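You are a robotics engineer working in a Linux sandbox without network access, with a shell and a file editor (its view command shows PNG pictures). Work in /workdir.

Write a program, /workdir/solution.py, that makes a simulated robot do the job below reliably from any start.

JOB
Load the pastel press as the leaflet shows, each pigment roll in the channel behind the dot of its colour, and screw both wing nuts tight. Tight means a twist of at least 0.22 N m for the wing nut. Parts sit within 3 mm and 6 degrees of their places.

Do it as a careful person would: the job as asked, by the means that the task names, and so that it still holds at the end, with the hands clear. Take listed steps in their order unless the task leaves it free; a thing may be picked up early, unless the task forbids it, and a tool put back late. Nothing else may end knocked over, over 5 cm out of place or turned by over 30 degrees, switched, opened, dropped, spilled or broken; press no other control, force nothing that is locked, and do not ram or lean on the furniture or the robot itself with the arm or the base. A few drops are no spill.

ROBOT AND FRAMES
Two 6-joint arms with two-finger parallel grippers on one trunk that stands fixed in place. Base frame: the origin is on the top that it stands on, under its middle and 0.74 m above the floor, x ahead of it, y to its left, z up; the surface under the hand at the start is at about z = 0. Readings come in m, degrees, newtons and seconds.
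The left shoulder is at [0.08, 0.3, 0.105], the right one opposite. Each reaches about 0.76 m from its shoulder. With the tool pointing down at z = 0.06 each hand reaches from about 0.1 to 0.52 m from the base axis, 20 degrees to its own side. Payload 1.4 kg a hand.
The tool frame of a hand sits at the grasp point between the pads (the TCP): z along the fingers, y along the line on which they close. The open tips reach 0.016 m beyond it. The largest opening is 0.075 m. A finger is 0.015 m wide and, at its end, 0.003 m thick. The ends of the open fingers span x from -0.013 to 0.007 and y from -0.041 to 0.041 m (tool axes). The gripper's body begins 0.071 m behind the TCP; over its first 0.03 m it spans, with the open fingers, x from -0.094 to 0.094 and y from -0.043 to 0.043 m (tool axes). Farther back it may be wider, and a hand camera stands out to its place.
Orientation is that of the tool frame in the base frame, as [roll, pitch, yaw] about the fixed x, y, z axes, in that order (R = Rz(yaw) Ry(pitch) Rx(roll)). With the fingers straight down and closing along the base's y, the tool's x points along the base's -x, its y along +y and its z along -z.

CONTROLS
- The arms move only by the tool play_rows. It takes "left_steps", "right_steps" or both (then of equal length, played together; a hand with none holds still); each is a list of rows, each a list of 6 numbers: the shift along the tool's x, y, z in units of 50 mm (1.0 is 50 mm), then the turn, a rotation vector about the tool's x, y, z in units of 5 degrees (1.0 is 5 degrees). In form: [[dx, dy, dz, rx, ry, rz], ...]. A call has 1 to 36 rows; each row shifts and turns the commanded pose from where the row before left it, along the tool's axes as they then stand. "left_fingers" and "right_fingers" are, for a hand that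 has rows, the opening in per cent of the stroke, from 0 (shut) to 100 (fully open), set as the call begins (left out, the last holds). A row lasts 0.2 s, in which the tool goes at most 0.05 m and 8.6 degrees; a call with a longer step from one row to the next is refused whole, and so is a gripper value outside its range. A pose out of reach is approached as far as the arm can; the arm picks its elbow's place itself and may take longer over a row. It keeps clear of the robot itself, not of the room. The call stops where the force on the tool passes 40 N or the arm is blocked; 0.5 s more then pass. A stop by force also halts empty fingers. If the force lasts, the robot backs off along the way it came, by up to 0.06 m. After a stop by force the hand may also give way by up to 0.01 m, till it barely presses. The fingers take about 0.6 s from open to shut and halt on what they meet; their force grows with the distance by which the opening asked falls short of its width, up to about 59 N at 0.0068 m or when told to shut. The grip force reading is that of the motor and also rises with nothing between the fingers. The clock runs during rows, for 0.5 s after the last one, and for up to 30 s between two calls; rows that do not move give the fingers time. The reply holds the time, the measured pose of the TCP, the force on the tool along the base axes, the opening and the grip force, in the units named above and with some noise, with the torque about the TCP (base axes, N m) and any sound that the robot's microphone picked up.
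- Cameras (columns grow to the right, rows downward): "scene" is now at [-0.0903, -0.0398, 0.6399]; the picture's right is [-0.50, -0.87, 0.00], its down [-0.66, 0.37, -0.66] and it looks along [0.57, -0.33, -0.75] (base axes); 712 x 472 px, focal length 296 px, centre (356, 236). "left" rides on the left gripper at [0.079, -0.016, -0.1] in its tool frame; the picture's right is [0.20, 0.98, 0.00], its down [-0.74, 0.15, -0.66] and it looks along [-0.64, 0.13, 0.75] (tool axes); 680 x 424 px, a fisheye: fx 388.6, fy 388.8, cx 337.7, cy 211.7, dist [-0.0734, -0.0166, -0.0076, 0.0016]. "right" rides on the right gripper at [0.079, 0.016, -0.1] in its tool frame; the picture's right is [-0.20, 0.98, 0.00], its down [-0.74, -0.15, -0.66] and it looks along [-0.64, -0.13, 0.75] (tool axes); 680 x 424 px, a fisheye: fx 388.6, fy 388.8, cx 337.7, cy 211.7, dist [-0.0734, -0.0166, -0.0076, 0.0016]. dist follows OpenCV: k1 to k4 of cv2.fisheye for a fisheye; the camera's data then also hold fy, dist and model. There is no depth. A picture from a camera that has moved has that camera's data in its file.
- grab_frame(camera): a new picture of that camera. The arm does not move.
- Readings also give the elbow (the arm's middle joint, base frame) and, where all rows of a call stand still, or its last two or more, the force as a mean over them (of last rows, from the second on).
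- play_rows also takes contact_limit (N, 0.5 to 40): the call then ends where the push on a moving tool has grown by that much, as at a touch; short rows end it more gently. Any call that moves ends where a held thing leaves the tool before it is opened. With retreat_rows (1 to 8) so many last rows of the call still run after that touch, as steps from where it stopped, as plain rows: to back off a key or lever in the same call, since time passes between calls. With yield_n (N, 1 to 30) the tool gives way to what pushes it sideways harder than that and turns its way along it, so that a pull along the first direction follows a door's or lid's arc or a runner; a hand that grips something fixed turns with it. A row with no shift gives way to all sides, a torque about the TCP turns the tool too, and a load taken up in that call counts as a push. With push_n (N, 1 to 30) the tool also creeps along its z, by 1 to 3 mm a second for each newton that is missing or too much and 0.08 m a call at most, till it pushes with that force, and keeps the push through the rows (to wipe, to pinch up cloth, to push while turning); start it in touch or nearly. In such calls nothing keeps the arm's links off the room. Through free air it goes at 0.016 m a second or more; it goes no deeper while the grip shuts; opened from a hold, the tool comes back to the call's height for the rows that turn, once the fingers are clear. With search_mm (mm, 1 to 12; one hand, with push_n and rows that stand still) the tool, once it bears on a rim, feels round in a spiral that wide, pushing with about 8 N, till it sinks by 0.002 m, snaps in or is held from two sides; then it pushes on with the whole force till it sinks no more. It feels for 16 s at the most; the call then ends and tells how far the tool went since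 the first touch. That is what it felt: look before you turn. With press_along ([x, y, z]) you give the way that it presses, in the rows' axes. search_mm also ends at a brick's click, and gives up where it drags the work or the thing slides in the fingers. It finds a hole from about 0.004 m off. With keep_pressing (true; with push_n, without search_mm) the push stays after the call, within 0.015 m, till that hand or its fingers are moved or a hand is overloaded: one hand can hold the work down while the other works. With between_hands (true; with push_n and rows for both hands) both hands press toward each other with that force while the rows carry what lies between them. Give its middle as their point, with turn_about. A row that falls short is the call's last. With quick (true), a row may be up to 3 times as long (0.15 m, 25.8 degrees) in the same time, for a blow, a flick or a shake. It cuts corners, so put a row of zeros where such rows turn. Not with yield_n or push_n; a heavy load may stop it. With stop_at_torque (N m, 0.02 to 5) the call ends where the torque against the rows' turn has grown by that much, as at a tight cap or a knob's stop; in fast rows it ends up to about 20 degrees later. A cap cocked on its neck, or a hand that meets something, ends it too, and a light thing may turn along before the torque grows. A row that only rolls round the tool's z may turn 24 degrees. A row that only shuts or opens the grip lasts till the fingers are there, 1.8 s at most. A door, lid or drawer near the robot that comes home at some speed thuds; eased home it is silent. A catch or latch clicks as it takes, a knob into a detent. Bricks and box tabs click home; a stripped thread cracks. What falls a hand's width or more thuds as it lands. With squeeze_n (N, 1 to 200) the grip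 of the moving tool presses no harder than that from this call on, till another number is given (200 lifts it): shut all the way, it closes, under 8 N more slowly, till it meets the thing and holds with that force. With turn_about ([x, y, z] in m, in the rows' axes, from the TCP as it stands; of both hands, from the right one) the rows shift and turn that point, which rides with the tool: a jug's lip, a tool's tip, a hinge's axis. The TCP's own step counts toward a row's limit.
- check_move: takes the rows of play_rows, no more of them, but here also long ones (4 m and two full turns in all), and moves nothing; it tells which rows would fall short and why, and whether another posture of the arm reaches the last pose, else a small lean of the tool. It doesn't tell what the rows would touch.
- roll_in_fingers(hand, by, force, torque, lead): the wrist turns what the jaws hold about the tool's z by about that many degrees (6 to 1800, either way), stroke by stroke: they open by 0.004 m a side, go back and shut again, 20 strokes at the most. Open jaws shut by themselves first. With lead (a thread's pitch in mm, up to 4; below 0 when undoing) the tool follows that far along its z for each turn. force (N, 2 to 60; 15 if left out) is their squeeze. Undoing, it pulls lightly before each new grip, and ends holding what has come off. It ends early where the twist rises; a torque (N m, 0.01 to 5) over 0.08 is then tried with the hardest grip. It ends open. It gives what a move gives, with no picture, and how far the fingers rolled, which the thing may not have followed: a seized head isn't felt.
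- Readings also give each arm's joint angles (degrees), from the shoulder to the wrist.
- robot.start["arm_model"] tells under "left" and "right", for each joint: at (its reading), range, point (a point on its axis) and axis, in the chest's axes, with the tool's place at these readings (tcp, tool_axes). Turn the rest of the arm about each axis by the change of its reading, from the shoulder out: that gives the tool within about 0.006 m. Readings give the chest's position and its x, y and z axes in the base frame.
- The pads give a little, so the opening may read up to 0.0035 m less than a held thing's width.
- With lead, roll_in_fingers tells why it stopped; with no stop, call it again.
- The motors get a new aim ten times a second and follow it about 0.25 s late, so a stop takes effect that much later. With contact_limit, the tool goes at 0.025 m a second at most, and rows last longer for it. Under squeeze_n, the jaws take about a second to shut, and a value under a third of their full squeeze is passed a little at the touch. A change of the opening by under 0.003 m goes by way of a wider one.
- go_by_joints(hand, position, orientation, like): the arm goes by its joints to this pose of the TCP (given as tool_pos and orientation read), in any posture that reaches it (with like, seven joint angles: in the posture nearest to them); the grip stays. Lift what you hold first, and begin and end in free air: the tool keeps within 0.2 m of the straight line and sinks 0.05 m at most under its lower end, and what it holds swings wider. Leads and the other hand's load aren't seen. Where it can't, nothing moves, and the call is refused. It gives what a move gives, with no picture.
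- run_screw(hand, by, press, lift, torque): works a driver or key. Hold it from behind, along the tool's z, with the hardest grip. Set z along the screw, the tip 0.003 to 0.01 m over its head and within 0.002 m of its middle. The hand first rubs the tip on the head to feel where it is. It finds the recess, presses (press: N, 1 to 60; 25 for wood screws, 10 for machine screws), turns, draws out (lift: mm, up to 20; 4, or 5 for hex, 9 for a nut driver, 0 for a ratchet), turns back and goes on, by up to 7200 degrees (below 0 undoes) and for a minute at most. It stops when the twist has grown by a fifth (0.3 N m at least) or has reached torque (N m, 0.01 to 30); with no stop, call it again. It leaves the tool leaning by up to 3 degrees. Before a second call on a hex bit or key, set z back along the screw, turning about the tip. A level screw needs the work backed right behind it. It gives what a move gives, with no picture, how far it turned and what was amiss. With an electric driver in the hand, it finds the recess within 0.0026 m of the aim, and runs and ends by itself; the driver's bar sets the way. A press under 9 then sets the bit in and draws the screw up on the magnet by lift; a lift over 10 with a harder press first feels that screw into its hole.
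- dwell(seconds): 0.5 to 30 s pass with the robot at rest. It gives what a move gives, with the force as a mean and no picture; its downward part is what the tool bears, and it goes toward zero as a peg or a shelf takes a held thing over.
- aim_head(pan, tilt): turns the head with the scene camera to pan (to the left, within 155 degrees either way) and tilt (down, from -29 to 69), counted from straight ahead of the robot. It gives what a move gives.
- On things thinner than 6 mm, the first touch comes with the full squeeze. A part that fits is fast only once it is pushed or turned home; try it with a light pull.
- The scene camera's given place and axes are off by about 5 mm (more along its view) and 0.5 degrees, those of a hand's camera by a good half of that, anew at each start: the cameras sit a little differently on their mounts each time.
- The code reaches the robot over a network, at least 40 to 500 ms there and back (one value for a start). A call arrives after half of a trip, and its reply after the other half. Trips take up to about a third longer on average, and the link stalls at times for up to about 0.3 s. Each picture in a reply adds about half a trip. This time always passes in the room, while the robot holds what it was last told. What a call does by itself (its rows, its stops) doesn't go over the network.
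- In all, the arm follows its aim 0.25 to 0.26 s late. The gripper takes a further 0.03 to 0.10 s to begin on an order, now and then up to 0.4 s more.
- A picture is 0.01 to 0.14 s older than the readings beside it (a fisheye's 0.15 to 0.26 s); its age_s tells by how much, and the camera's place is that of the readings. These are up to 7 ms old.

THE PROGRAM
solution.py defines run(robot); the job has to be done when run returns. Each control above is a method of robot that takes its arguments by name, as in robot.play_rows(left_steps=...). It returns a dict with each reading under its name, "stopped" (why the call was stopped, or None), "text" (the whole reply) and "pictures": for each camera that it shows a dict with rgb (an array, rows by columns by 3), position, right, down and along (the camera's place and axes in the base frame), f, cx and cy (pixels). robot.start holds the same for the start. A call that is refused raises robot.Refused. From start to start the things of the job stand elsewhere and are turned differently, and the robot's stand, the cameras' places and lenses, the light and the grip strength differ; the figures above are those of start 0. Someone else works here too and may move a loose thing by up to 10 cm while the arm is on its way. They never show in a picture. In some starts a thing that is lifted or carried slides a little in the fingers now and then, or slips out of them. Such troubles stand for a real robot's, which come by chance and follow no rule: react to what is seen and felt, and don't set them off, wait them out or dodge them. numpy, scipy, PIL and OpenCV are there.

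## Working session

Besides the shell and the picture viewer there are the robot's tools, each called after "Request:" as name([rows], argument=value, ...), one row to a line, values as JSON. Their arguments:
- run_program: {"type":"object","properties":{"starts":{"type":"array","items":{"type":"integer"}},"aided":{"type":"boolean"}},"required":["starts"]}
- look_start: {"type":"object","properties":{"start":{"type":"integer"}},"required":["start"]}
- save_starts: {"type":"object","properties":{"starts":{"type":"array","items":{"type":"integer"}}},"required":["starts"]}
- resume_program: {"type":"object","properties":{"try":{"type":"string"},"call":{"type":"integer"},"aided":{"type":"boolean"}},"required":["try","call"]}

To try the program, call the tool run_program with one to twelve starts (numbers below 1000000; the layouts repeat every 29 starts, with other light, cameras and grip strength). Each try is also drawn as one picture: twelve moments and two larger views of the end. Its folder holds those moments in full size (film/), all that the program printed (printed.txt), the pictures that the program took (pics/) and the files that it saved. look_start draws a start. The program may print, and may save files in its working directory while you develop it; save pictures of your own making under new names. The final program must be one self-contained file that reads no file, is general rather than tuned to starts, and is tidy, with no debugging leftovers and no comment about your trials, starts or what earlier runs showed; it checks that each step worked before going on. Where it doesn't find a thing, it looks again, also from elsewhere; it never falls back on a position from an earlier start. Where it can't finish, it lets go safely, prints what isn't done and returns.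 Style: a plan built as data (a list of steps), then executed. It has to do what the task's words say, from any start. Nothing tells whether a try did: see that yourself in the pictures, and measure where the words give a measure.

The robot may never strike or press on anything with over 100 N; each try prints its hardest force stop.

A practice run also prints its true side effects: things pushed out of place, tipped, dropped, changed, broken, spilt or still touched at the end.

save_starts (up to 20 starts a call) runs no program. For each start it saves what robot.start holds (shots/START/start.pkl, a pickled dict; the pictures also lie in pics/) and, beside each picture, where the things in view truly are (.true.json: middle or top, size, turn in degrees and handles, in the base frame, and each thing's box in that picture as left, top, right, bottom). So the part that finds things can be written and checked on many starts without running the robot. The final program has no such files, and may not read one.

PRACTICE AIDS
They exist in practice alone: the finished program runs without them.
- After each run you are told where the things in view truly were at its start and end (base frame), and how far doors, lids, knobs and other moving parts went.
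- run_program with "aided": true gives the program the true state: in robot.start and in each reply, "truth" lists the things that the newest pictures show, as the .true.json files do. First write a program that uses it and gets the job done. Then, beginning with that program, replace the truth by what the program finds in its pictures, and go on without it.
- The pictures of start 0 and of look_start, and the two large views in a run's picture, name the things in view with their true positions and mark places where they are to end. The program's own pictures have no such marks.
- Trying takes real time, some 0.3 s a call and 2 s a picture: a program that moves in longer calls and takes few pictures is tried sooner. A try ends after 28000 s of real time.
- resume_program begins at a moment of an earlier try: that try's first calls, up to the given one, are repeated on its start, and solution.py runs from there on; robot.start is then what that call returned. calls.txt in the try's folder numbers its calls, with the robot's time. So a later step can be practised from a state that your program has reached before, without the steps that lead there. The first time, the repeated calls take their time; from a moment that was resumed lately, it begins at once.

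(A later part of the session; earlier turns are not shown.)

View /workdir/v/a.png

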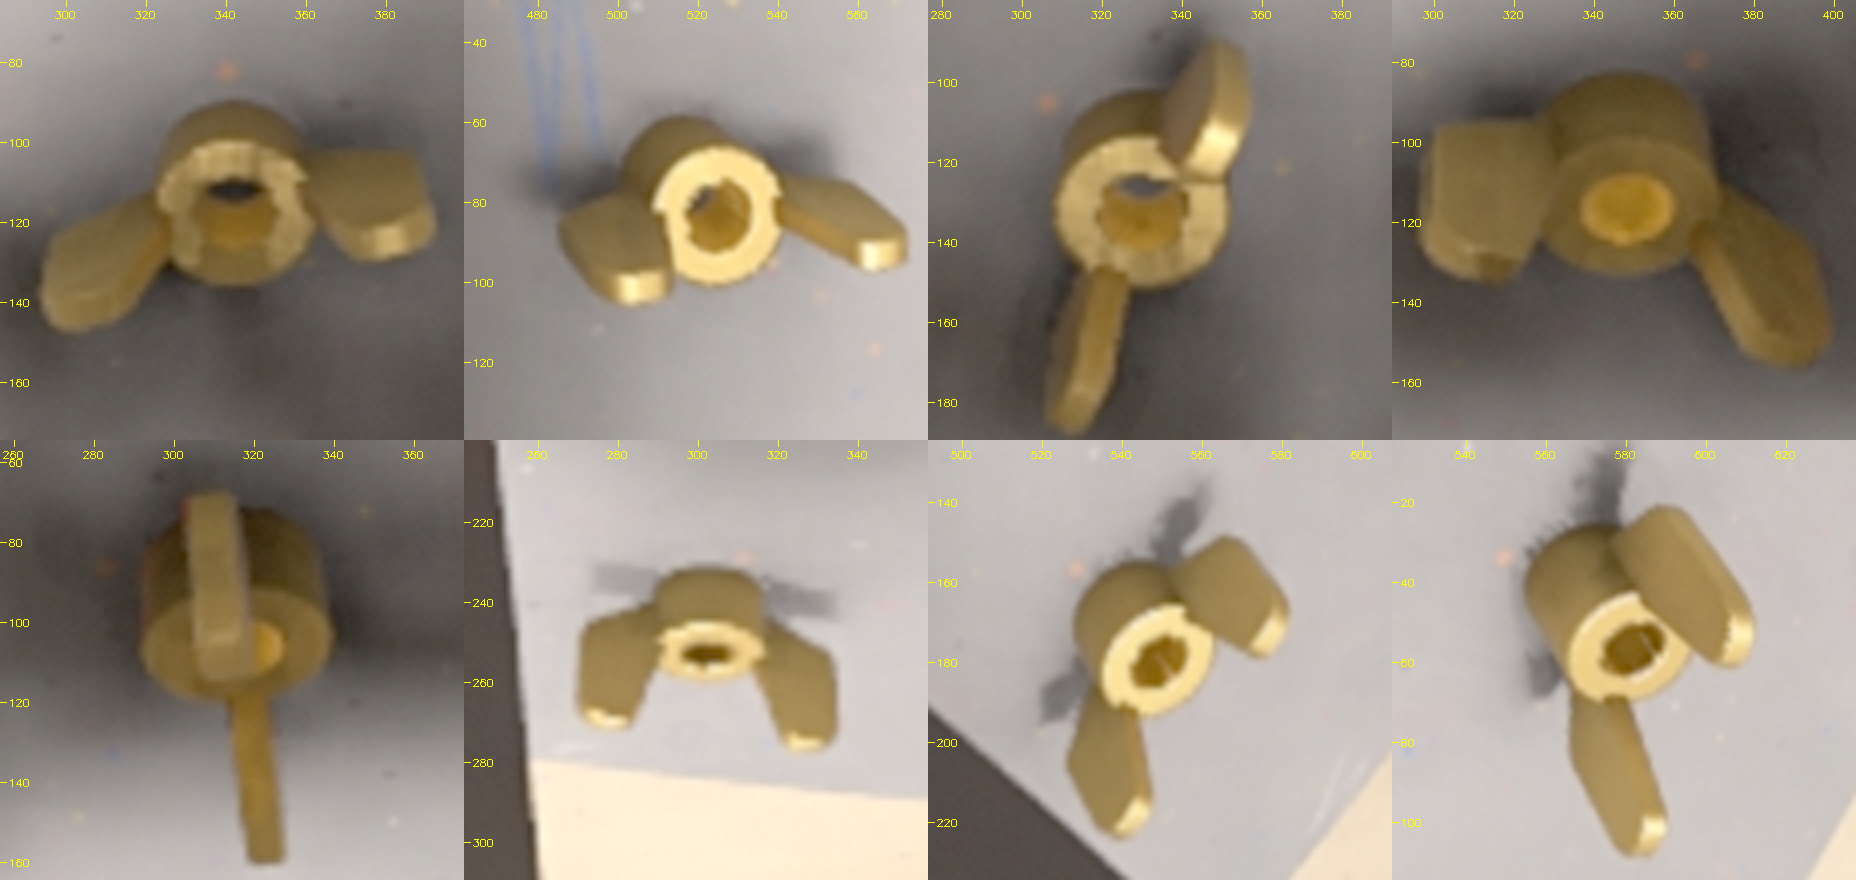

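```bash
cd /workdir; ls; wc -l src/*.py dev/*.py; cat src/00_head.py src/10_arm.py
```

```text
ck
dev
pics
runs
shots
solution.py
src
start0
v
   130 src/00_head.py
    87 src/10_arm.py
   245 src/20_view.py
   103 src/30_shapes.py
    91 src/40_calibration.py
   158 src/50_hand.py
   814 dev/_all.py
     8 dev/a.py
    38 dev/ba.py
    36 dev/cal1.py
    29 dev/cal2.py
    25 dev/cam.py
    18 dev/crop.py
    10 dev/dbg.py
    26 dev/dv.py
   109 dev/edge.py
    49 dev/ex.py
    22 dev/fing.py
    33 dev/fing2.py
    36 dev/fing3.py
    52 dev/fing4.py
    50 dev/kin.py
    77 dev/lab.py
    16 dev/lay.py
    29 dev/replay.py
    62 dev/sh.py
    11 dev/sheet.py
  2364 total
"""Load the pastel press: lower mould, three pigment rolls, upper mould, two wing nuts.

The arm's readings are some millimetres and degrees off, so the working hand first calibrates
itself against the press with its own camera, and every part is placed by what that camera sees.
Lengths are in metres and angles in radians unless a name or a comment says otherwise.
"""
from dataclasses import dataclass
from functools import cached_property

import cv2
import numpy as np
from scipy.optimize import least_squares
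from scipy.spatial.transform import Rotation

MM = 0.001
DEG = np.pi / 180
UP = np.array([0.0, 0.0, 1.0])


class Trouble(Exception):
    """A step did not work."""


# ------------------------------------------------------------------------------------ geometry

def rotation(vector):
    return cv2.Rodrigues(np.asarray(vector, float))[0]


def rotation_vector(R):
    w = np.array([R[2, 1] - R[1, 2], R[0, 2] - R[2, 0], R[1, 0] - R[0, 1]]) / 2
    sine = np.linalg.norm(w)
    angle = np.arctan2(sine, (np.trace(R) - 1) / 2)
    if angle > 3.1:
        return cv2.Rodrigues(R)[0].ravel()
    return w * (angle / sine if sine > 1e-9 else 1.0)


def about_x(angle):
    c, s = np.cos(angle), np.sin(angle)
    return np.array([[1, 0, 0], [0, c, -s], [0, s, c]])


def about_y(angle):
    c, s = np.cos(angle), np.sin(angle)
    return np.array([[c, 0, s], [0, 1, 0], [-s, 0, c]])


def about_z(angle):
    c, s = np.cos(angle), np.sin(angle)
    return np.array([[c, -s, 0], [s, c, 0], [0, 0, 1]])


def pose(R=None, p=(0, 0, 0)):
    T = np.eye(4)
    if R is not None:
        T[:3, :3] = R
    T[:3, 3] = p
    return T


def flat_pose(x, y, yaw, z=0.0):
    return pose(about_z(yaw), (x, y, z))


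def shift(x=0.0, y=0.0, z=0.0):
    return pose(None, (x, y, z))


def inverse(T):
    return pose(T[:3, :3].T, -T[:3, :3].T @ T[:3, 3])


def apply(T, points):
    return np.asarray(points, float) @ T[:3, :3].T + T[:3, 3]


def twist(six):
    """The pose of a shift (first three numbers) and a rotation vector (last three)."""
    return pose(rotation(six[3:]), six[:3])


def untwist(T):
    return np.concatenate([T[:3, 3], rotation_vector(T[:3, :3])])


def between(A, B, part):
    return A @ twist(untwist(inverse(A) @ B) * part)


def raised(T, height):
    return shift(z=height) @ T


def squared_up(M):
    u, _, vt = np.linalg.svd(np.asarray(M, float))
    return u @ vt


def unit(v):
    v = np.asarray(v, float)
    return v / (np.linalg.norm(v, axis=-1, keepdims=True) + 1e-12)


def cross(a, b):
    return np.array([a[1] * b[2] - a[2] * b[1], a[2] * b[0] - a[0] * b[2], a[0] * b[1] - a[1] * b[0]])


def wrap(angle, period=2 * np.pi):
    return (angle + period / 2) % period - period / 2


def yaw_of(T):
    return np.arctan2(T[1, 0], T[0, 0])


def tilt_of(T):
    return np.arccos(np.clip(T[2, 2], -1, 1))


def spread(shifts_mm, turns_deg):
    """The covariance of a pose with these standard deviations along and about its axes."""
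    return np.diag(np.concatenate([np.multiply(shifts_mm, MM), np.multiply(turns_deg, DEG)]) ** 2)


def pointing(heading, lean=0.0, roll=0.0):
    """Tool axes: fingers down but leaning towards `heading`, then rolled about themselves."""
    return about_z(heading) @ about_y(-lean) @ np.diag([-1.0, 1.0, -1.0]) @ about_z(roll)


# ---------------------------------------------------------------------------------- kinematics

class Arm:
    """The six joints of one arm, from the robot's own model of it."""

    JOINTS = [0, 1, 3, 4, 5, 6]
    MARGIN = np.array([3, 3, 8, 3, 6, 3]) * DEG

    def __init__(self, start, side):
        model, chest = start["arm_model"][side], np.array(start["chest position"])
        self.rest = np.array(model["at"])[self.JOINTS] * DEG
        self.low, self.high = np.array(model["range"])[self.JOINTS].T * DEG
        self.points = np.array(model["point"])[self.JOINTS] + chest
        self.axes = unit(np.array(model["axis"])[self.JOINTS])
        self.rest_tool = pose(squared_up(np.array(model["tool_axes"]).T), model["tcp"] + chest)
        self.skews = [np.cross(np.eye(3), axis) for axis in self.axes]
        self.foot = self.points[0, :2]

        p, a = self.points, self.axes
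        wrist = p[5] + a[5] * (a[5] @ (p[4] - p[5]))
        self.wrist = apply(inverse(self.rest_tool), wrist)
        _, heading, out, side_axis, ahead, below = self._wrist_axes(self.rest_tool)
        self.shoulder = np.array([(p[1] - p[0]) @ out, p[1, 2]])
        self.upper_arm = np.linalg.norm(np.cross(p[2] - p[1], side_axis))
        self.forearm = np.linalg.norm(np.cross(p[3] - p[2], side_axis))
        self.wrist_link = np.array([(wrist - p[3]) @ ahead, (wrist - p[3]) @ below])
        own_axes = [UP, side_axis, side_axis, side_axis, ahead, self.rest_tool[:3, 2]]
        self.signs = np.sign([axis @ own for axis, own in zip(a, own_axes)])
        self.rest_angles = self._angles(self.rest_tool)[0]

    def _wrist_axes(self, tool):
        wrist = apply(tool, self.wrist)
        heading = np.arctan2(wrist[1] - self.foot[1], wrist[0] - self.foot[0])
        out = np.array([np.cos(heading), np.sin(heading), 0.0])
        side_axis = np.array([-out[1], out[0], 0.0])
        ahead = unit(cross(tool[:3, 2], side_axis))
        return wrist, heading, out, side_axis, ahead, cross(side_axis, ahead)

    def _angles(self, tool):
        wrist, heading, out, _, ahead, below = self._wrist_axes(tool)
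        end = wrist - self.wrist_link[0] * ahead - self.wrist_link[1] * below
        r, z = (end[:2] - self.foot) @ out[:2] - self.shoulder[0], end[2] - self.shoulder[1]
        a, b, span = self.upper_arm, self.forearm, np.hypot(r, z)
        elbow = np.arccos(np.clip((span ** 2 - a * a - b * b) / (2 * a * b), -1, 1))
        shoulder = np.arctan2(-z, r) - np.arctan2(b * np.sin(elbow), a + b * np.cos(elbow))
        pitch = np.arctan2(-ahead[2], ahead @ out)
        back, along = -tool[:3, 0], tool[:3, 2]
        sway = np.arctan2(cross(below, along) @ ahead, below @ along)
        roll = np.arctan2(cross(ahead, back) @ along, ahead @ back)
        angles = np.array([heading, shoulder, elbow, pitch - shoulder - elbow, sway, roll])
        return angles, max(0.0, span - a - b)

    def solve(self, tool):
        """The joint angles for a tool pose, and by how much the arm is too short for it."""
        angles, short = self._angles(tool)
        return self.rest + self.signs * wrap(angles - self.rest_angles), short

    def chain(self, q):
        """The tool pose at these joint angles, and each joint's place and axis."""
        R, t, places, axes = np.eye(3), np.zeros(3), [], []
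        for point, axis, K, turn in zip(self.points, self.axes, self.skews, q - self.rest):
            places.append(R @ point + t)
            axes.append(R @ axis)
            step = np.eye(3) + np.sin(turn) * K + (1 - np.cos(turn)) * K @ K
            t = t + R @ (point - step @ point)
            R = R @ step
        return pose(R, t) @ self.rest_tool, np.array(places), np.array(axes)

    def tool(self, q):
        return self.chain(q)[0]

    def weight_torques(self, q):
        """Roughly what each joint bears of the arm's own weight, in N m."""
        tool, p, axes = self.chain(q)
        masses = [(1, 1.4, (p[1] + p[2]) / 2), (2, 1.0, (p[2] + p[3]) / 2), (3, 0.4, p[4]),
                  (5, 0.9, apply(tool, (-0.04, 0, -0.11)))]
        torques = np.zeros(6)
        for last, mass, centre in masses:
            lever = centre - p[:last + 1]
            torques[:last + 1] -= 9.81 * mass * (axes[:last + 1, 0] * lever[:, 1] - axes[:last + 1, 1] * lever[:, 0])
        return torques

    def room(self, q):
        """How far the joints are from their usable ends; below zero when one is beyond."""
        return float(np.min(np.minimum(q - self.low, self.high - q) - self.MARGIN))
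```

```bash
cd /workdir; cat src/20_view.py src/30_shapes.py
```

```text
# -------------------------------------------------------------------------------------- vision

class View:
    """One picture with its lens, the camera's pose and a mask of what the robot hides."""

    def __init__(self, picture):
        self.rgb = np.asarray(picture["rgb"])
        self.height, self.width = self.rgb.shape[:2]
        axes = np.array([picture["right"], picture["down"], picture["along"]]).T
        self.read_pose = pose(squared_up(axes), picture["position"])
        self.pose = self.read_pose
        self.focal = np.array([picture["f"], picture.get("fy", picture["f"])])
        self.centre = np.array([picture["cx"], picture["cy"]])
        self.lens = picture.get("dist")
        self.hidden = np.zeros((self.height, self.width), bool)
        self.blocks = []
        red, green, blue = np.moveaxis(self.rgb.astype(np.float32), 2, 0)
        self.channels = np.dstack([red + green + blue, 4 * (red - green), 1.5 * (red + green) - 3 * blue])

    def _bent(self, angle):
        square, k = angle * angle, self.lens
        return angle * (1 + square * (k[0] + square * (k[1] + square * (k[2] + square * k[3]))))

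    def pixels(self, points):
        """Where points, given in the camera's axes, show in the picture."""
        p = np.asarray(points, float)
        if self.lens is None:
            return p[..., :2] / np.maximum(p[..., 2:], 1e-3) * self.focal + self.centre
        radius = np.hypot(p[..., 0], p[..., 1]) + 1e-12
        angle = np.minimum(np.arctan2(radius, p[..., 2]), 1.25)
        return p[..., :2] * (self._bent(angle) / radius)[..., None] * self.focal + self.centre

    def project(self, points):
        return self.pixels(apply(inverse(self.pose), points))

    def rays(self, pixels):
        """The directions of pixels, in the camera's axes."""
        m = (np.asarray(pixels, float) - self.centre) / self.focal
        if self.lens is None:
            return unit(np.concatenate([m, np.ones_like(m[..., :1])], -1))
        radius, table = np.linalg.norm(m, axis=-1) + 1e-12, np.linspace(0, 1.25, 400)
        angle = np.interp(radius, self._bent(table), table)
        return np.concatenate([m * (np.sin(angle) / radius)[..., None], np.cos(angle)[..., None]], -1)

    def on_plane(self, pixels, height):
        ray = self.rays(pixels) @ self.pose[:3, :3].T
        return self.pose[:3, 3] + ray * (height - self.pose[2, 3]) / np.minimum(ray[..., 2:], -1e-3)

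    def shows(self, pixels, border=3):
        u, v = pixels[..., 0], pixels[..., 1]
        inside = (u > border) & (u < self.width - 1 - border) & (v > border) & (v < self.height - 1 - border)
        rows = np.clip(np.rint(v), 0, self.height - 1).astype(int)
        columns = np.clip(np.rint(u), 0, self.width - 1).astype(int)
        return inside & ~self.hidden[rows, columns]

    def sample(self, pixels, image=None, smooth=cv2.INTER_LINEAR):
        image = self.channels if image is None else image
        grid = np.asarray(pixels, np.float32).reshape(len(pixels), -1, 2)
        found = cv2.remap(image, grid, None, smooth, borderMode=cv2.BORDER_REPLICATE)
        return found.reshape(pixels.shape[:-1] + image.shape[2:])

    def nearest_edges(self, pixels, normals, reach, signs):
        """For each pixel, the offset along its normal of the best edge near it, and its contrast."""
        steps = np.arange(-reach - 1.5, reach + 1.51, 0.5)
        tangents = normals[:, ::-1] * (1, -1)
        grid = (pixels[:, None, None] + steps[:, None, None] * normals[:, None, None]
                + np.array([-1.0, 0.0, 1.0])[:, None] * tangents[:, None, None])
        profile = self.sample(grid, smooth=cv2.INTER_CUBIC).mean(2)
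        profile /= (profile[..., 0].mean(1) + 30)[:, None, None]
        slope, steps = (profile[:, 4:] - profile[:, :-4]) / 2, steps[2:-2]
        signed = np.maximum(np.einsum("nsc,nc->ns", slope, signs), 0)
        size = np.where(signs.any(1)[:, None], signed, np.linalg.norm(slope, axis=2))
        peaks = (size[:, 1:-1] > size[:, :-2]) & (size[:, 1:-1] >= size[:, 2:])
        merit = np.sqrt(size[:, 1:-1]) * peaks * np.exp(-2 * (steps[1:-1] / reach) ** 2)
        n, k = np.arange(len(pixels)), merit.argmax(1) + 1
        before, top, after = size[n, k - 1], size[n, k], size[n, k + 1]
        nudge = np.clip((before - after) / np.minimum(before - 2 * top + after, -1e-9), -1, 1)
        return steps[k] + nudge / 4, top * (merit.max(1) > 0)

    @cached_property
    def edge_distances(self):
        """For each of eight directions, every pixel's distance from an edge that runs that way."""
        soft = cv2.GaussianBlur(self.channels, (0, 0), 1.0)
        light = soft[..., :1] + 30
        dx, dy = (cv2.Sobel(soft, cv2.CV_32F, *order, scale=0.125) / light for order in ((1, 0), (0, 1)))
        angle = np.arctan2(2 * (dx * dy).sum(2), (dx * dx - dy * dy).sum(2)) / 2
        size = np.sqrt((dx * dx + dy * dy).sum(2)) * 1000
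        edges = cv2.Canny((size * np.cos(angle)).astype(np.int16), (size * np.sin(angle)).astype(np.int16),
                          15, 35, L2gradient=True) > 0
        near = [edges & ~self.hidden & (np.abs(wrap(angle - k * np.pi / 8, np.pi)) < 20 * DEG) for k in range(8)]
        return np.dstack([cv2.distanceTransform((~m).astype(np.uint8), cv2.DIST_L2, 3) for m in near])


class Outline:
    """Points on the edges of a thing, in mm and in its own axes, as seen from one place.

    `inside` gives the colour change expected on stepping across an edge to its left as seen from
    the camera, in the view's three channels; without it any change will do.
    """

    def __init__(self):
        self.parts = []

    def add(self, points, tangents, keep=True, inside=(0, 0, 0)):
        points = np.asarray(points, float)
        rows = np.hstack([points * MM, np.broadcast_to(unit(tangents), points.shape),
                          np.broadcast_to(unit(inside), points.shape)])
        self.parts.append(rows[np.broadcast_to(keep, len(points))])

    def line(self, a, b, step=4.0, **options):
        a, b = np.array(a, float), np.array(b, float)
        count = max(1, round(np.linalg.norm(b - a) / step))
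        self.add(a + (np.arange(count) + 0.5)[:, None] / count * (b - a), b - a, **options)

    def arc(self, centre, radius, count=16, middle=0.0, span=2 * np.pi, **options):
        angle = middle + ((np.arange(count) + 0.5) / count - 0.5) * span
        c, s, zero = np.cos(angle), np.sin(angle), np.zeros(count)
        self.add(np.add(centre, radius * np.stack([c, s, zero], 1)), np.stack([-s, c, zero], 1), **options)

    def column(self, eye, x, y, radius, bottom, top, step=3.0, **options):
        """The two sides of an upright cylinder; returns the direction from it to the eye."""
        facing = np.arctan2(eye[1] - y, eye[0] - x)
        distance = np.hypot(eye[0] - x, eye[1] - y)
        if distance > 3 * radius:
            for way in (1, -1):
                angle = facing + way * np.arccos(radius / distance)
                foot = (x + radius * np.cos(angle), y + radius * np.sin(angle))
                ends = [(*foot, bottom), (*foot, top)][::way]
                self.line(*ends, step, **options)
        return facing

    def rim(self, eye, x0, x1, y0, y1, z, step=4.0, which="all", sides=(0, 1, 2, 3), **options):
        """A level rectangle: all sides, those that face the eye ("near") or the others ("far")."""
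        corners = [(x0, y0, z), (x1, y0, z), (x1, y1, z), (x0, y1, z)]
        near = [eye[1] < y0, eye[0] > x1, eye[1] > y1, eye[0] < x0]
        for i in sides:
            if which == "all" or near[i] == (which == "near"):
                self.line(corners[i], corners[(i + 1) % 4], step, **options)

    def behind(self, eye, low, high):
        """Drop the points so far that a box hides."""
        rows = self.rows()
        self.parts = [rows[~box_hides(eye * MM, rows[:, :3], np.multiply(low, MM), np.multiply(high, MM))]]

    def rows(self):
        return np.vstack(self.parts) if self.parts else np.zeros((0, 9))


def box_hides(eye, points, low, high):
    ray = points - eye
    ray = np.where(np.abs(ray) < 1e-9, 1e-9, ray)
    a, b = (low - eye) / ray, (high - eye) / ray
    enters, leaves = np.minimum(a, b).max(1), np.maximum(a, b).min(1)
    return (enters < leaves) & (leaves > 0) & (enters < 1 - 0.5 * MM / np.linalg.norm(ray, axis=1))


def seen_edges(view, shape, place):
    """The points of a shape at `place` that the view shows: points, pixels, normals, signs."""
    relative = inverse(view.pose) @ place
    rows = shape(inverse(relative)[:3, 3] / MM).rows()
    points = rows[:, :3]
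    in_camera = apply(relative, points)
    pixels = view.pixels(in_camera)
    keep = (in_camera[:, 2] > 0.02) & view.shows(pixels)
    for frame, low, high in view.blocks:
        into = inverse(frame)
        keep &= ~box_hides(apply(into, view.pose[:3, 3]), apply(into @ place, points), low, high)
    along = unit(view.pixels(apply(relative, points + 0.2 * MM * rows[:, 3:6])) - pixels)
    return points[keep], pixels[keep], along[keep, ::-1] * (1, -1), rows[keep, 6:]


@dataclass
class Fit:
    """A pose found in a picture, what the picture says about it, and how well the edges agree."""
    place: np.ndarray
    information: np.ndarray
    share: float = 0.0
    count: int = 0
    score: float = -np.inf

    def noise(self):
        """The covariance of the pose, allowing for errors that neighbouring edge points share."""
        vague = np.linalg.inv(spread([100] * 3, [30] * 3))
        return 4 * np.linalg.inv(self.information + vague) + spread([0.1] * 3, [0.04] * 3)


def fit_edges(view, shape, expected, doubt, start=None, reaches=(8, 5, 3, 2, 2)):
    """Move a shape from `start` onto the picture's edges, held near `expected` by the covariance."""
    place = expected if start is None else start
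    stiffness = np.linalg.inv(doubt)
    to_camera = inverse(view.pose)
    for reach in reaches:
        points, pixels, normals, signs = seen_edges(view, shape, place)
        if len(points) < 8:
            return Fit(expected, np.zeros((6, 6)))
        offsets, contrast = view.nearest_edges(pixels, normals, reach, signs)
        targets = pixels + offsets[:, None] * normals
        trust = np.clip((contrast - 0.015) / 0.08, 0, 1)
        for _ in range(3):
            relative = to_camera @ place
            in_camera = apply(relative, points)
            here = view.pixels(in_camera)
            moved = view.pixels(in_camera[:, None] + 1e-5 * relative[:3, :3].T)
            slope = np.einsum("nkc,nc->nk", moved - here[:, None], normals) / 1e-5
            jacobian = np.hstack([slope, np.cross(points, slope)])
            miss = ((here - targets) * normals).sum(1)
            weight = trust / (1 + (miss / (0.25 * reach)) ** 2) / (0.35 * reach) ** 2
            information = jacobian.T @ (jacobian * weight[:, None])
            away = untwist(inverse(expected) @ place)
            pull = jacobian.T @ (weight * miss) + stiffness @ away
            place = place @ twist(-np.linalg.solve(information + stiffness, pull))
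    agree = (contrast > 0.025) * np.exp(-(miss / 0.9) ** 2)
    return Fit(place, information, float(agree.mean()), len(points), float(agree.sum() - away @ stiffness @ away / 2))


def rough_scores(view, rows, expected, twists, tolerance):
    """How well outline points lie on edges, for many small moves away from a pose at once."""
    relative = inverse(view.pose) @ expected
    turns = relative[:3, :3] @ Rotation.from_rotvec(twists[:, 3:]).as_matrix()
    points = rows[:, :3] @ turns.transpose(0, 2, 1) + apply(relative, twists[:, :3])[:, None]
    pixels = view.pixels(points)
    along = view.pixels(points + MM * rows[:, 3:6] @ turns.transpose(0, 2, 1)) - pixels
    way = np.rint(np.arctan2(-along[..., 0], along[..., 1]) * 8 / np.pi).astype(int) % 8
    u, v = np.moveaxis(np.clip(np.rint(pixels), 0, (view.width - 1, view.height - 1)).astype(int), 2, 0)
    closeness = np.maximum(0, 1 - view.edge_distances[v, u, way] / tolerance)
    return np.where(view.shows(pixels), closeness, 0.25).mean(1)


def search_edges(view, shape, expected, doubt, draws=1500, tries=5):
    """Scatter poses as the covariance allows, close in on the best and fit the most promising."""
    random, root = np.random.default_rng(0), np.linalg.cholesky(doubt)
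    rows = shape(apply(inverse(expected), view.pose[:3, 3]) / MM).rows()
    rows = rows[random.permutation(len(rows))[:90]]
    twists = random.normal(size=(draws, 6)) @ root.T
    for tolerance, scatter in ((14, 0.25), (8, 0.1), (5, 0.04)):
        best = twists[np.argsort(-rough_scores(view, rows, expected, twists, tolerance))[:draws // 30]]
        twists = np.vstack([best, np.repeat(best, 15, 0) + scatter * random.normal(size=(15 * len(best), 6)) @ root.T])
    starts = [np.zeros(6)]
    for draw in twists[np.argsort(-rough_scores(view, rows, expected, twists, 4))]:
        if len(starts) < tries and all(np.linalg.norm(np.linalg.solve(root, draw - s)) > 0.8 for s in starts):
            starts.append(draw)
    fits = [fit_edges(view, shape, expected, doubt, expected @ twist(start)) for start in starts]
    return max(fits, key=lambda fit: fit.score)


# -------------------------------------------------------------------------------------- shapes
# Outlines are in mm. The press's axes: origin on the table midway between the studs, x along them
# towards the tray. A mould's and a nut's: origin in the middle of the underside, x lengthwise.

BOARD_TOP = 10.0 * MM
BED_TOP = 23.4 * MM
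STUD_X = 69.0 * MM
STUD_TOP = 74.0 * MM
CHANNEL_PITCH = 34.5 * MM
DOT_Y = -41.7 * MM
MOULD_LENGTH, MOULD_WIDTH = 166.0 * MM, 58.0 * MM
LOWER_HEIGHT, UPPER_HEIGHT = 18.0 * MM, 20.0 * MM
ROLL_RADIUS, ROLL_LENGTH = 8.0 * MM, 45.0 * MM
DARKER, LIGHTER = (-1, 0, 0), (1, 0, 0)

# The corners of one finger, outwards from its pad: the tip's outer, inner and back corner, the
# kink and the shoulder on its outer side, and a point far up the pad's back edge.
FINGER = np.array([(6.4, 2.7, 15.5), (5.4, 0.2, 15.7), (-6.1, -0.2, 14.2),
                   (6.5, 7.5, -12.1), (6.4, 20.9, -44.1), (-41.9, 1.65, -25.9)])


def fingers_outline(opening):
    def shape(eye):
        outline = Outline()
        for way in (1, -1):
            outer, inner, back, kink, shoulder, heel = (FINGER + (0, opening / MM / 2, 0)) * (1, way, 1)
            edges = [(kink, shoulder, 4), (outer, kink, 4), (inner, outer, 1), (back, inner, 3), (heel, back, 4)]
            for a, b, step in edges:
                outline.line(*(b, a)[::way], step, inside=DARKER)
        return outline
    return shape


def fingers_mask(view, tool, opening):
    """What the fingers, their carriers and the lens's rim hide in a hand's picture."""
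    mask = np.zeros(view.hidden.shape, np.uint8)
    base = np.array([(7, 26, -52), (7, 25, -72), (7, -2, -72), (-50, -1, -60)])
    parts = [FINGER[:4], np.vstack([FINGER[2:], base])]
    for way in (1, -1):
        for part in parts:
            corners = (part + (0, opening / MM / 2, 0)) * (1, way, 1) * MM
            edges = corners[:, None, None] + np.linspace(0, 1, 7)[:, None] * (corners[:, None] - corners[:, None, None])
            for a in view.project(apply(tool, edges.reshape(-1, 3))).reshape(len(corners), -1, 2):
                cv2.fillConvexPoly(mask, cv2.convexHull(a.astype(np.int32)), 1)
    carrier = np.stack([np.full(9, 9.0), np.linspace(-65, 65, 9), np.full(9, -64.0)], 1) * MM
    line = view.project(apply(tool, carrier))
    cv2.fillPoly(mask, [np.vstack([line, (line[-1, 0], 500), (line[0, 0], 500)]).astype(np.int32)], 1)
    rows, columns = np.mgrid[:view.height, :view.width]
    return (cv2.dilate(mask, np.ones((7, 7), np.uint8)) > 0) | (np.hypot(columns - view.centre[0], rows - view.centre[1]) > 350)


def press_outline(eye):
    """The bed with its dots and studs, and the four cleats round it."""
    outline, top = Outline(), BED_TOP / MM
    outline.rim(eye, -95, 95, -52, 40, top, which="far")
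    for x in (-CHANNEL_PITCH, 0, CHANNEL_PITCH):
        outline.arc((x / MM, DOT_Y / MM, top), 7.1, 20)
    outline.rim(eye, -60.6, 60.6, -67.3, -53, 18, 5, sides=(0, 1, 3))
    outline.rim(eye, -60.6, 60.6, 41, 55.3, 18, 5, sides=(1, 2, 3))
    outline.rim(eye, 96, 110.8, -52.5, 40.5, 18, 5, sides=(0, 1, 2))
    outline.rim(eye, -110.8, -96, -52.5, 40.5, 18, 5, sides=(0, 2, 3))
    outline.behind(eye, (-95, -52, 10), (95, 40, top - 0.1))
    studs = (-STUD_X / MM, STUD_X / MM)
    for x in studs:
        outline.behind(eye, (x - 5, -5, 20), (x + 5, 5, 76))
    for x in studs:
        facing = outline.column(eye, x, 0, 4.0, 27, 71)
        outline.arc((x, 0, top), 4.0, 5, facing, 2.0)
        outline.arc((x, 0, STUD_TOP / MM), 3.1, 5, facing + np.pi, 2.0)
    return outline


def slab_outline(eye, height):
    outline, a, b = Outline(), MOULD_LENGTH / MM / 2, MOULD_WIDTH / MM / 2
    outline.rim(eye, -a, a, -b, b, 0, which="near")
    outline.rim(eye, -a, a, -b, b, height, which="far")
    for x in (-a, a):
        for y in (-b, b):
            if eye[0] / x > 1 or eye[1] / y > 1:
                outline.line((x, y, 0), (x, y, height))
    return outline, (-a, a, -b, b)


def lower_outline(eye):
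    top = LOWER_HEIGHT / MM
    outline, sides = slab_outline(eye, top)
    outline.rim(eye, *sides, top, which="near", inside=LIGHTER)
    for x in (-STUD_X, STUD_X):
        outline.arc((x / MM, 0, top), 4.2, inside=DARKER)
    for x in np.array([-1, 0, 1]) * CHANNEL_PITCH / MM:
        outline.rim(eye, x - 8.4, x + 8.4, -23.7, 23.7, top, inside=DARKER)
    return outline


def upper_outline(eye):
    top = UPPER_HEIGHT / MM
    outline, sides = slab_outline(eye, top)
    outline.rim(eye, *sides, top - 2, which="near")
    for x in (-STUD_X, STUD_X):
        outline.arc((x / MM, 0, top), 4.4)
    return outline
```

```bash
cd /workdir; cat src/40_calibration.py src/50_hand.py
```

```text
# --------------------------------------------------------------------------------- calibration

class Calibration:
    """What lies between an arm's readings and the truth: a Kalman filter fed by views of the press.

    Each joint has an offset, a slope, a flex under weight, some play and a part that wanders as the
    arm moves. The camera's seat on the hand and the place of the press are estimated with them.
    """

    OFFSET, SLOPE, FLEX, PLAY, WANDER, SEAT = (slice(i, i + 6) for i in range(0, 36, 6))
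    PRESS = slice(36, 39)
    WANDERING = np.array([0.07, 0.12, 0.12, 0.15, 0.12, 0.12]) * DEG

    def __init__(self, arm, mount, press, q):
        self.arm, self.mount, self.first_press = arm, mount, press
        self.q, self.way = q, np.zeros(6)
        self.home, self.home_torques = q, arm.weight_torques(q)
        self.state = np.zeros(39)
        self.state[self.PLAY] = -np.array([0.17, 0.05, 0.05, 0.05, 0.05, 0.05]) * DEG
        self.doubt = np.diag(np.concatenate([
            np.array([1.0, 2, 2, 2.5, 2.5, 2.5]) * DEG, np.full(6, 0.3 * DEG), np.full(6, 0.4 * DEG),
            np.full(6, 0.06 * DEG), self.WANDERING, np.full(3, 3 * MM), np.full(3, 0.25 * DEG),
            [10 * MM, 10 * MM, 1.5 * DEG]]) ** 2)

    def follow(self, q):
        """Take note of a new reading of the joints."""
        moved = q - self.q
        kept = np.exp(-(np.linalg.norm(moved) + 0.2 * DEG) / (40 * DEG))
        self.state[self.WANDER] *= kept
        self.doubt[self.WANDER] *= kept
        self.doubt[:, self.WANDER] *= kept
        self.shake(np.sqrt(1 - kept ** 2))
        self.q, self.way = q, np.clip(self.way + moved / (0.15 * DEG), -1, 1)

    def shake(self, amount):
        self.doubt[self.WANDER, self.WANDER] += np.diag((amount * self.WANDERING) ** 2)

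    def _terms(self, q, way):
        return np.stack([np.ones(6), q - self.home, self.arm.weight_torques(q) - self.home_torques, way, np.ones(6)])

    def error(self, q, way):
        """True joint angles minus read ones."""
        return (self._terms(q, way) * self.state[:30].reshape(5, 6)).sum(0)

    def tool(self):
        return self.arm.tool(self.q + self.error(self.q, self.way))

    def seat(self):
        return twist(self.state[self.SEAT]) @ self.mount

    def camera(self):
        return self.tool() @ self.seat()

    def press(self):
        return self.first_press @ flat_pose(*self.state[self.PRESS])

    def _slopes(self, place):
        """How a thing at `place` seems to move, in its own axes, with each part of the state."""
        tool, points, axes = self.arm.chain(self.q + self.error(self.q, self.way))
        R, p = place[:3, :3], place[:3, 3]

        def turns(about, at):
            return np.vstack([R.T @ np.cross(about, p - at).T, R.T @ about.T])
        joints = turns(axes, points)
        shifts = np.vstack([R.T @ tool[:3, :3], np.zeros((3, 3))])
        return np.hstack([-joints * term for term in self._terms(self.q, self.way)]
                         + [-shifts, -turns(tool[:3, :3].T, tool[:3, 3]), np.eye(6)[:, [0, 1, 5]]])

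    def press_doubt(self):
        slopes = self._slopes(self.press())
        return slopes @ self.doubt @ slopes.T

    def _update(self, slopes, miss, noise, before):
        gain = self.doubt @ slopes.T @ np.linalg.inv(slopes @ self.doubt @ slopes.T + noise)
        self.state = before + gain @ (miss + slopes @ (self.state - before))
        return gain

    def see_press(self, in_camera, noise):
        before = self.state.copy()
        for _ in range(3):
            slopes = self._slopes(self.press())
            gain = self._update(slopes, untwist(inverse(self.press()) @ self.camera() @ in_camera), noise, before)
        self.doubt = self.doubt - gain @ slopes @ self.doubt
        self.doubt = (self.doubt + self.doubt.T) / 2

    def see_fingers(self, in_camera, noise):
        slopes = -np.eye(39)[self.SEAT]
        gain = self._update(slopes, untwist(self.seat() @ in_camera), noise, self.state.copy())
        self.doubt = self.doubt - gain @ slopes @ self.doubt


# ---------------------------------------------------------------------------------------- hand

def read_tool(reply, side):
    roll, pitch, yaw = np.array(reply[side + "_orientation"]) * DEG
    return pose(about_z(yaw) @ about_y(pitch) @ about_x(roll), reply[side + "_tool_pos"])


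class Hand:
    """One arm with its gripper and camera, moved to true poses despite friction and misreadings."""

    FRICTION = np.array([0.27, 0.78, 0.55, 0.55, 0.5, 0.38]) * DEG   # a moving joint trails by this
    SCATTER = np.array([0.07, 0.09, 0.13, 0.11, 0.11, 0.11]) * DEG   # and stops this far off
    STIFFNESS = np.array([80.0, 80, 80, 10, 10, 10])                # N m a radian
    STROKE = 75 * MM

    def __init__(self, robot, side, press):
        self.robot, self.side, self.reply = robot, side, robot.start
        self.arm = Arm(robot.start, side)
        self.aim = read_tool(robot.start, side)
        mount = inverse(self.aim) @ View(robot.start["pictures"][side]).read_pose
        self.calibration = Calibration(self.arm, mount, press, self.arm.solve(self.aim)[0])
        self.load, self.load_point, self.doubt = 0.0, np.zeros(3), np.zeros((7, 7))
        self.doubt[:6, :6] = spread([2] * 3, [0.4] * 3)

    def tool(self):
        return self.calibration.tool()

    def joints(self):
        return self.calibration.q + self.calibration.error(self.calibration.q, self.calibration.way)

    def opening(self):
        return self.reply[self.side + "_opening"]

    def force(self):
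        return np.array(self.reply[self.side + "_force"])

    def torque(self):
        return np.array(self.reply[self.side + "_ft_torque"])

    def look(self):
        view = View(self.robot.grab_frame(camera=self.side)["pictures"][self.side])
        view.pose = self.calibration.camera()
        view.hidden = fingers_mask(view, self.tool(), self.opening())
        return view

    def _take(self, reply):
        self.reply = reply
        self.calibration.follow(self.arm.solve(read_tool(reply, self.side))[0])

    def _play(self, commands, opening=None, **options):
        """Send commanded joint angles, one set a row."""
        if opening is not None:
            options[self.side + "_fingers"] = float(np.clip(100 * opening / self.STROKE, 0, 100))
        rows = []
        for q in commands:
            start, end = self.aim, self.arm.tool(q)
            way = untwist(inverse(start) @ end)
            parts = int(max(np.linalg.norm(way[:3]) / (45 * MM), np.linalg.norm(way[3:]) / (8 * DEG))) + 1
            for part in range(1, parts + 1):
                aim = between(start, end, part / parts)
                step, self.aim = untwist(inverse(self.aim) @ aim), aim
                rows.append([float(x) for x in np.concatenate([step[:3] / (50 * MM), step[3:] / (5 * DEG)])])
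        for first in range(0, len(rows), 36):
            self._take(self.robot.play_rows(**{self.side + "_steps": rows[first:first + 36]}, **options))
            if self.reply["stopped"]:
                return

    def run(self, path, free=True, **options):
        """Go through true joint angles, leading each joint by its friction, then ease off."""
        calibration, before = self.calibration, self.calibration.q
        last, way, push, commands = self.joints(), calibration.way, np.zeros(6), []
        for q in path:
            way = np.clip(way + (q - last) / (0.15 * DEG), -1, 1)
            push = np.clip(push + (q - last) / (0.03 * DEG), -1, 1)
            goal = q - calibration.error(q - calibration.error(q, way), way)
            rest = goal - self.load * self.sag(goal)
            commands.append(rest + push * self.FRICTION)
            last = q
        self._play(commands + [commands[-1]] * 2 + [rest + 0.2 * push * self.FRICTION], **options)
        if free:
            self._learn(goal, np.abs(push) > 0.9, np.linalg.norm(calibration.q - before))

    def sag(self, q):
        """How far the joints give under each kilogram of load."""
        tool, places, axes = self.arm.chain(q)
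        return (np.cross(apply(tool, self.load_point) - places, -9.81 * UP) * axes).sum(1) / self.STIFFNESS

    def _learn(self, goal, moved, distance):
        """Correct the tracked command and the load by where the joints that moved came to rest."""
        tool, places, axes = self.arm.chain(goal)
        self.doubt[:6, :6] += spread([0.05 + 0.5 * distance] * 3, [0.01 + 0.05 * distance] * 3)
        slopes = np.vstack([np.cross(axes, tool[:3, 3] - places).T, axes.T])
        slopes = np.column_stack([np.linalg.inv(slopes), self.sag(goal)])[moved]
        noise = np.diag((1.3 * self.SCATTER[moved]) ** 2)
        gain = self.doubt @ slopes.T @ np.linalg.inv(slopes @ self.doubt @ slopes.T + noise)
        change = gain @ (self.calibration.q - goal)[moved]
        self.doubt -= gain @ slopes @ self.doubt
        self.aim = pose(rotation(change[3:6]) @ self.aim[:3, :3], self.aim[:3, 3] + change[:3])
        self.load += change[6]

    def shiver(self, q, top=0.3, n=10, rows=2):
        calibration = self.calibration
        goal = q - calibration.error(q - calibration.error(q, np.zeros(6)), np.zeros(6))
        rest = goal - self.load * self.sag(goal)
        signs = np.array([1, 1, -1, 1, 1, 1])
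        self._play([rest + signs * (-1) ** k * (self.FRICTION + top * DEG * (1 - 2 * k / n)) for k in range(n) for _ in range(rows)] + [rest])
        self._learn(goal, np.ones(6, bool), 0.0)
        return calibration.q - goal

    def straight(self, start, target, step=25 * MM, turn=5 * DEG):
        """True joint angles along a straight line of the tool, slowing towards its end."""
        way = untwist(inverse(start) @ target)
        rows = max(np.linalg.norm(way[:3]) / step, np.linalg.norm(way[3:]) / turn, 1e-3)
        left = np.concatenate([np.arange(rows - 1, 0.5, -1), [min(0.35, rows / 3), 0]])
        return [self.arm.solve(between(start, target, 1 - x / rows))[0] for x in left]

    def move(self, target, step=25 * MM, turn=5 * DEG, **options):
        self.run(self.straight(self.tool(), target, step, turn), **options)

    def miss(self, target, point, weights):
        """How far a point in the tool's axes is from where it belongs, and how far the tool is turned."""
        tool = self.tool()
        return weights * np.concatenate([apply(target, point) - apply(tool, point),
                                         rotation_vector(target[:3, :3] @ tool[:3, :3].T)])

    def settle(self, target, tolerance, point=(0, 0, 0), weights=(1, 1, 0.6, 0.03, 0.03, 0.03), tries=6):
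        """Nudge as few joints as will do until the tool is within `tolerance` of the target."""
        weights = np.array(weights)
        for _ in range(tries):
            miss = self.miss(target, point, weights)
            if np.linalg.norm(miss) < tolerance:
                return True
            tool, places, axes = self.arm.chain(self.joints())
            slopes = weights[:, None] * np.vstack([np.cross(axes, apply(tool, point) - places).T, axes.T])
            options = []
            for subset in range(1, 64):
                chosen = slopes * [subset >> j & 1 for j in range(6)]
                nudge = np.linalg.lstsq(chosen, miss, rcond=None)[0]
                options.append((np.sum((chosen @ nudge - miss) ** 2) + np.sum((chosen * self.SCATTER) ** 2), subset, nudge))
            self.run([self.joints() + min(options)[2]])
        return np.linalg.norm(self.miss(target, point, weights)) < tolerance

    def grip(self, opening, rows=1, **options):
        self._play([self.arm.solve(self.aim)[0]] * rows, opening, **options)

    def fix(self, view):
        """Improve the calibration with what the view shows of the press; tells whether it showed."""
        calibration = self.calibration
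        doubt = calibration.press_doubt()
        rough = np.trace(doubt[:3, :3]) > (10 * MM) ** 2
        fit = search_edges(view, press_outline, calibration.press(), 2 * doubt, 9000 if rough else 300, 8 if rough else 2)
        if fit.share < 0.6 or fit.count < 40:
            return False
        calibration.see_press(inverse(view.pose) @ fit.place, fit.noise())
        view.pose = calibration.camera()
        return True
```

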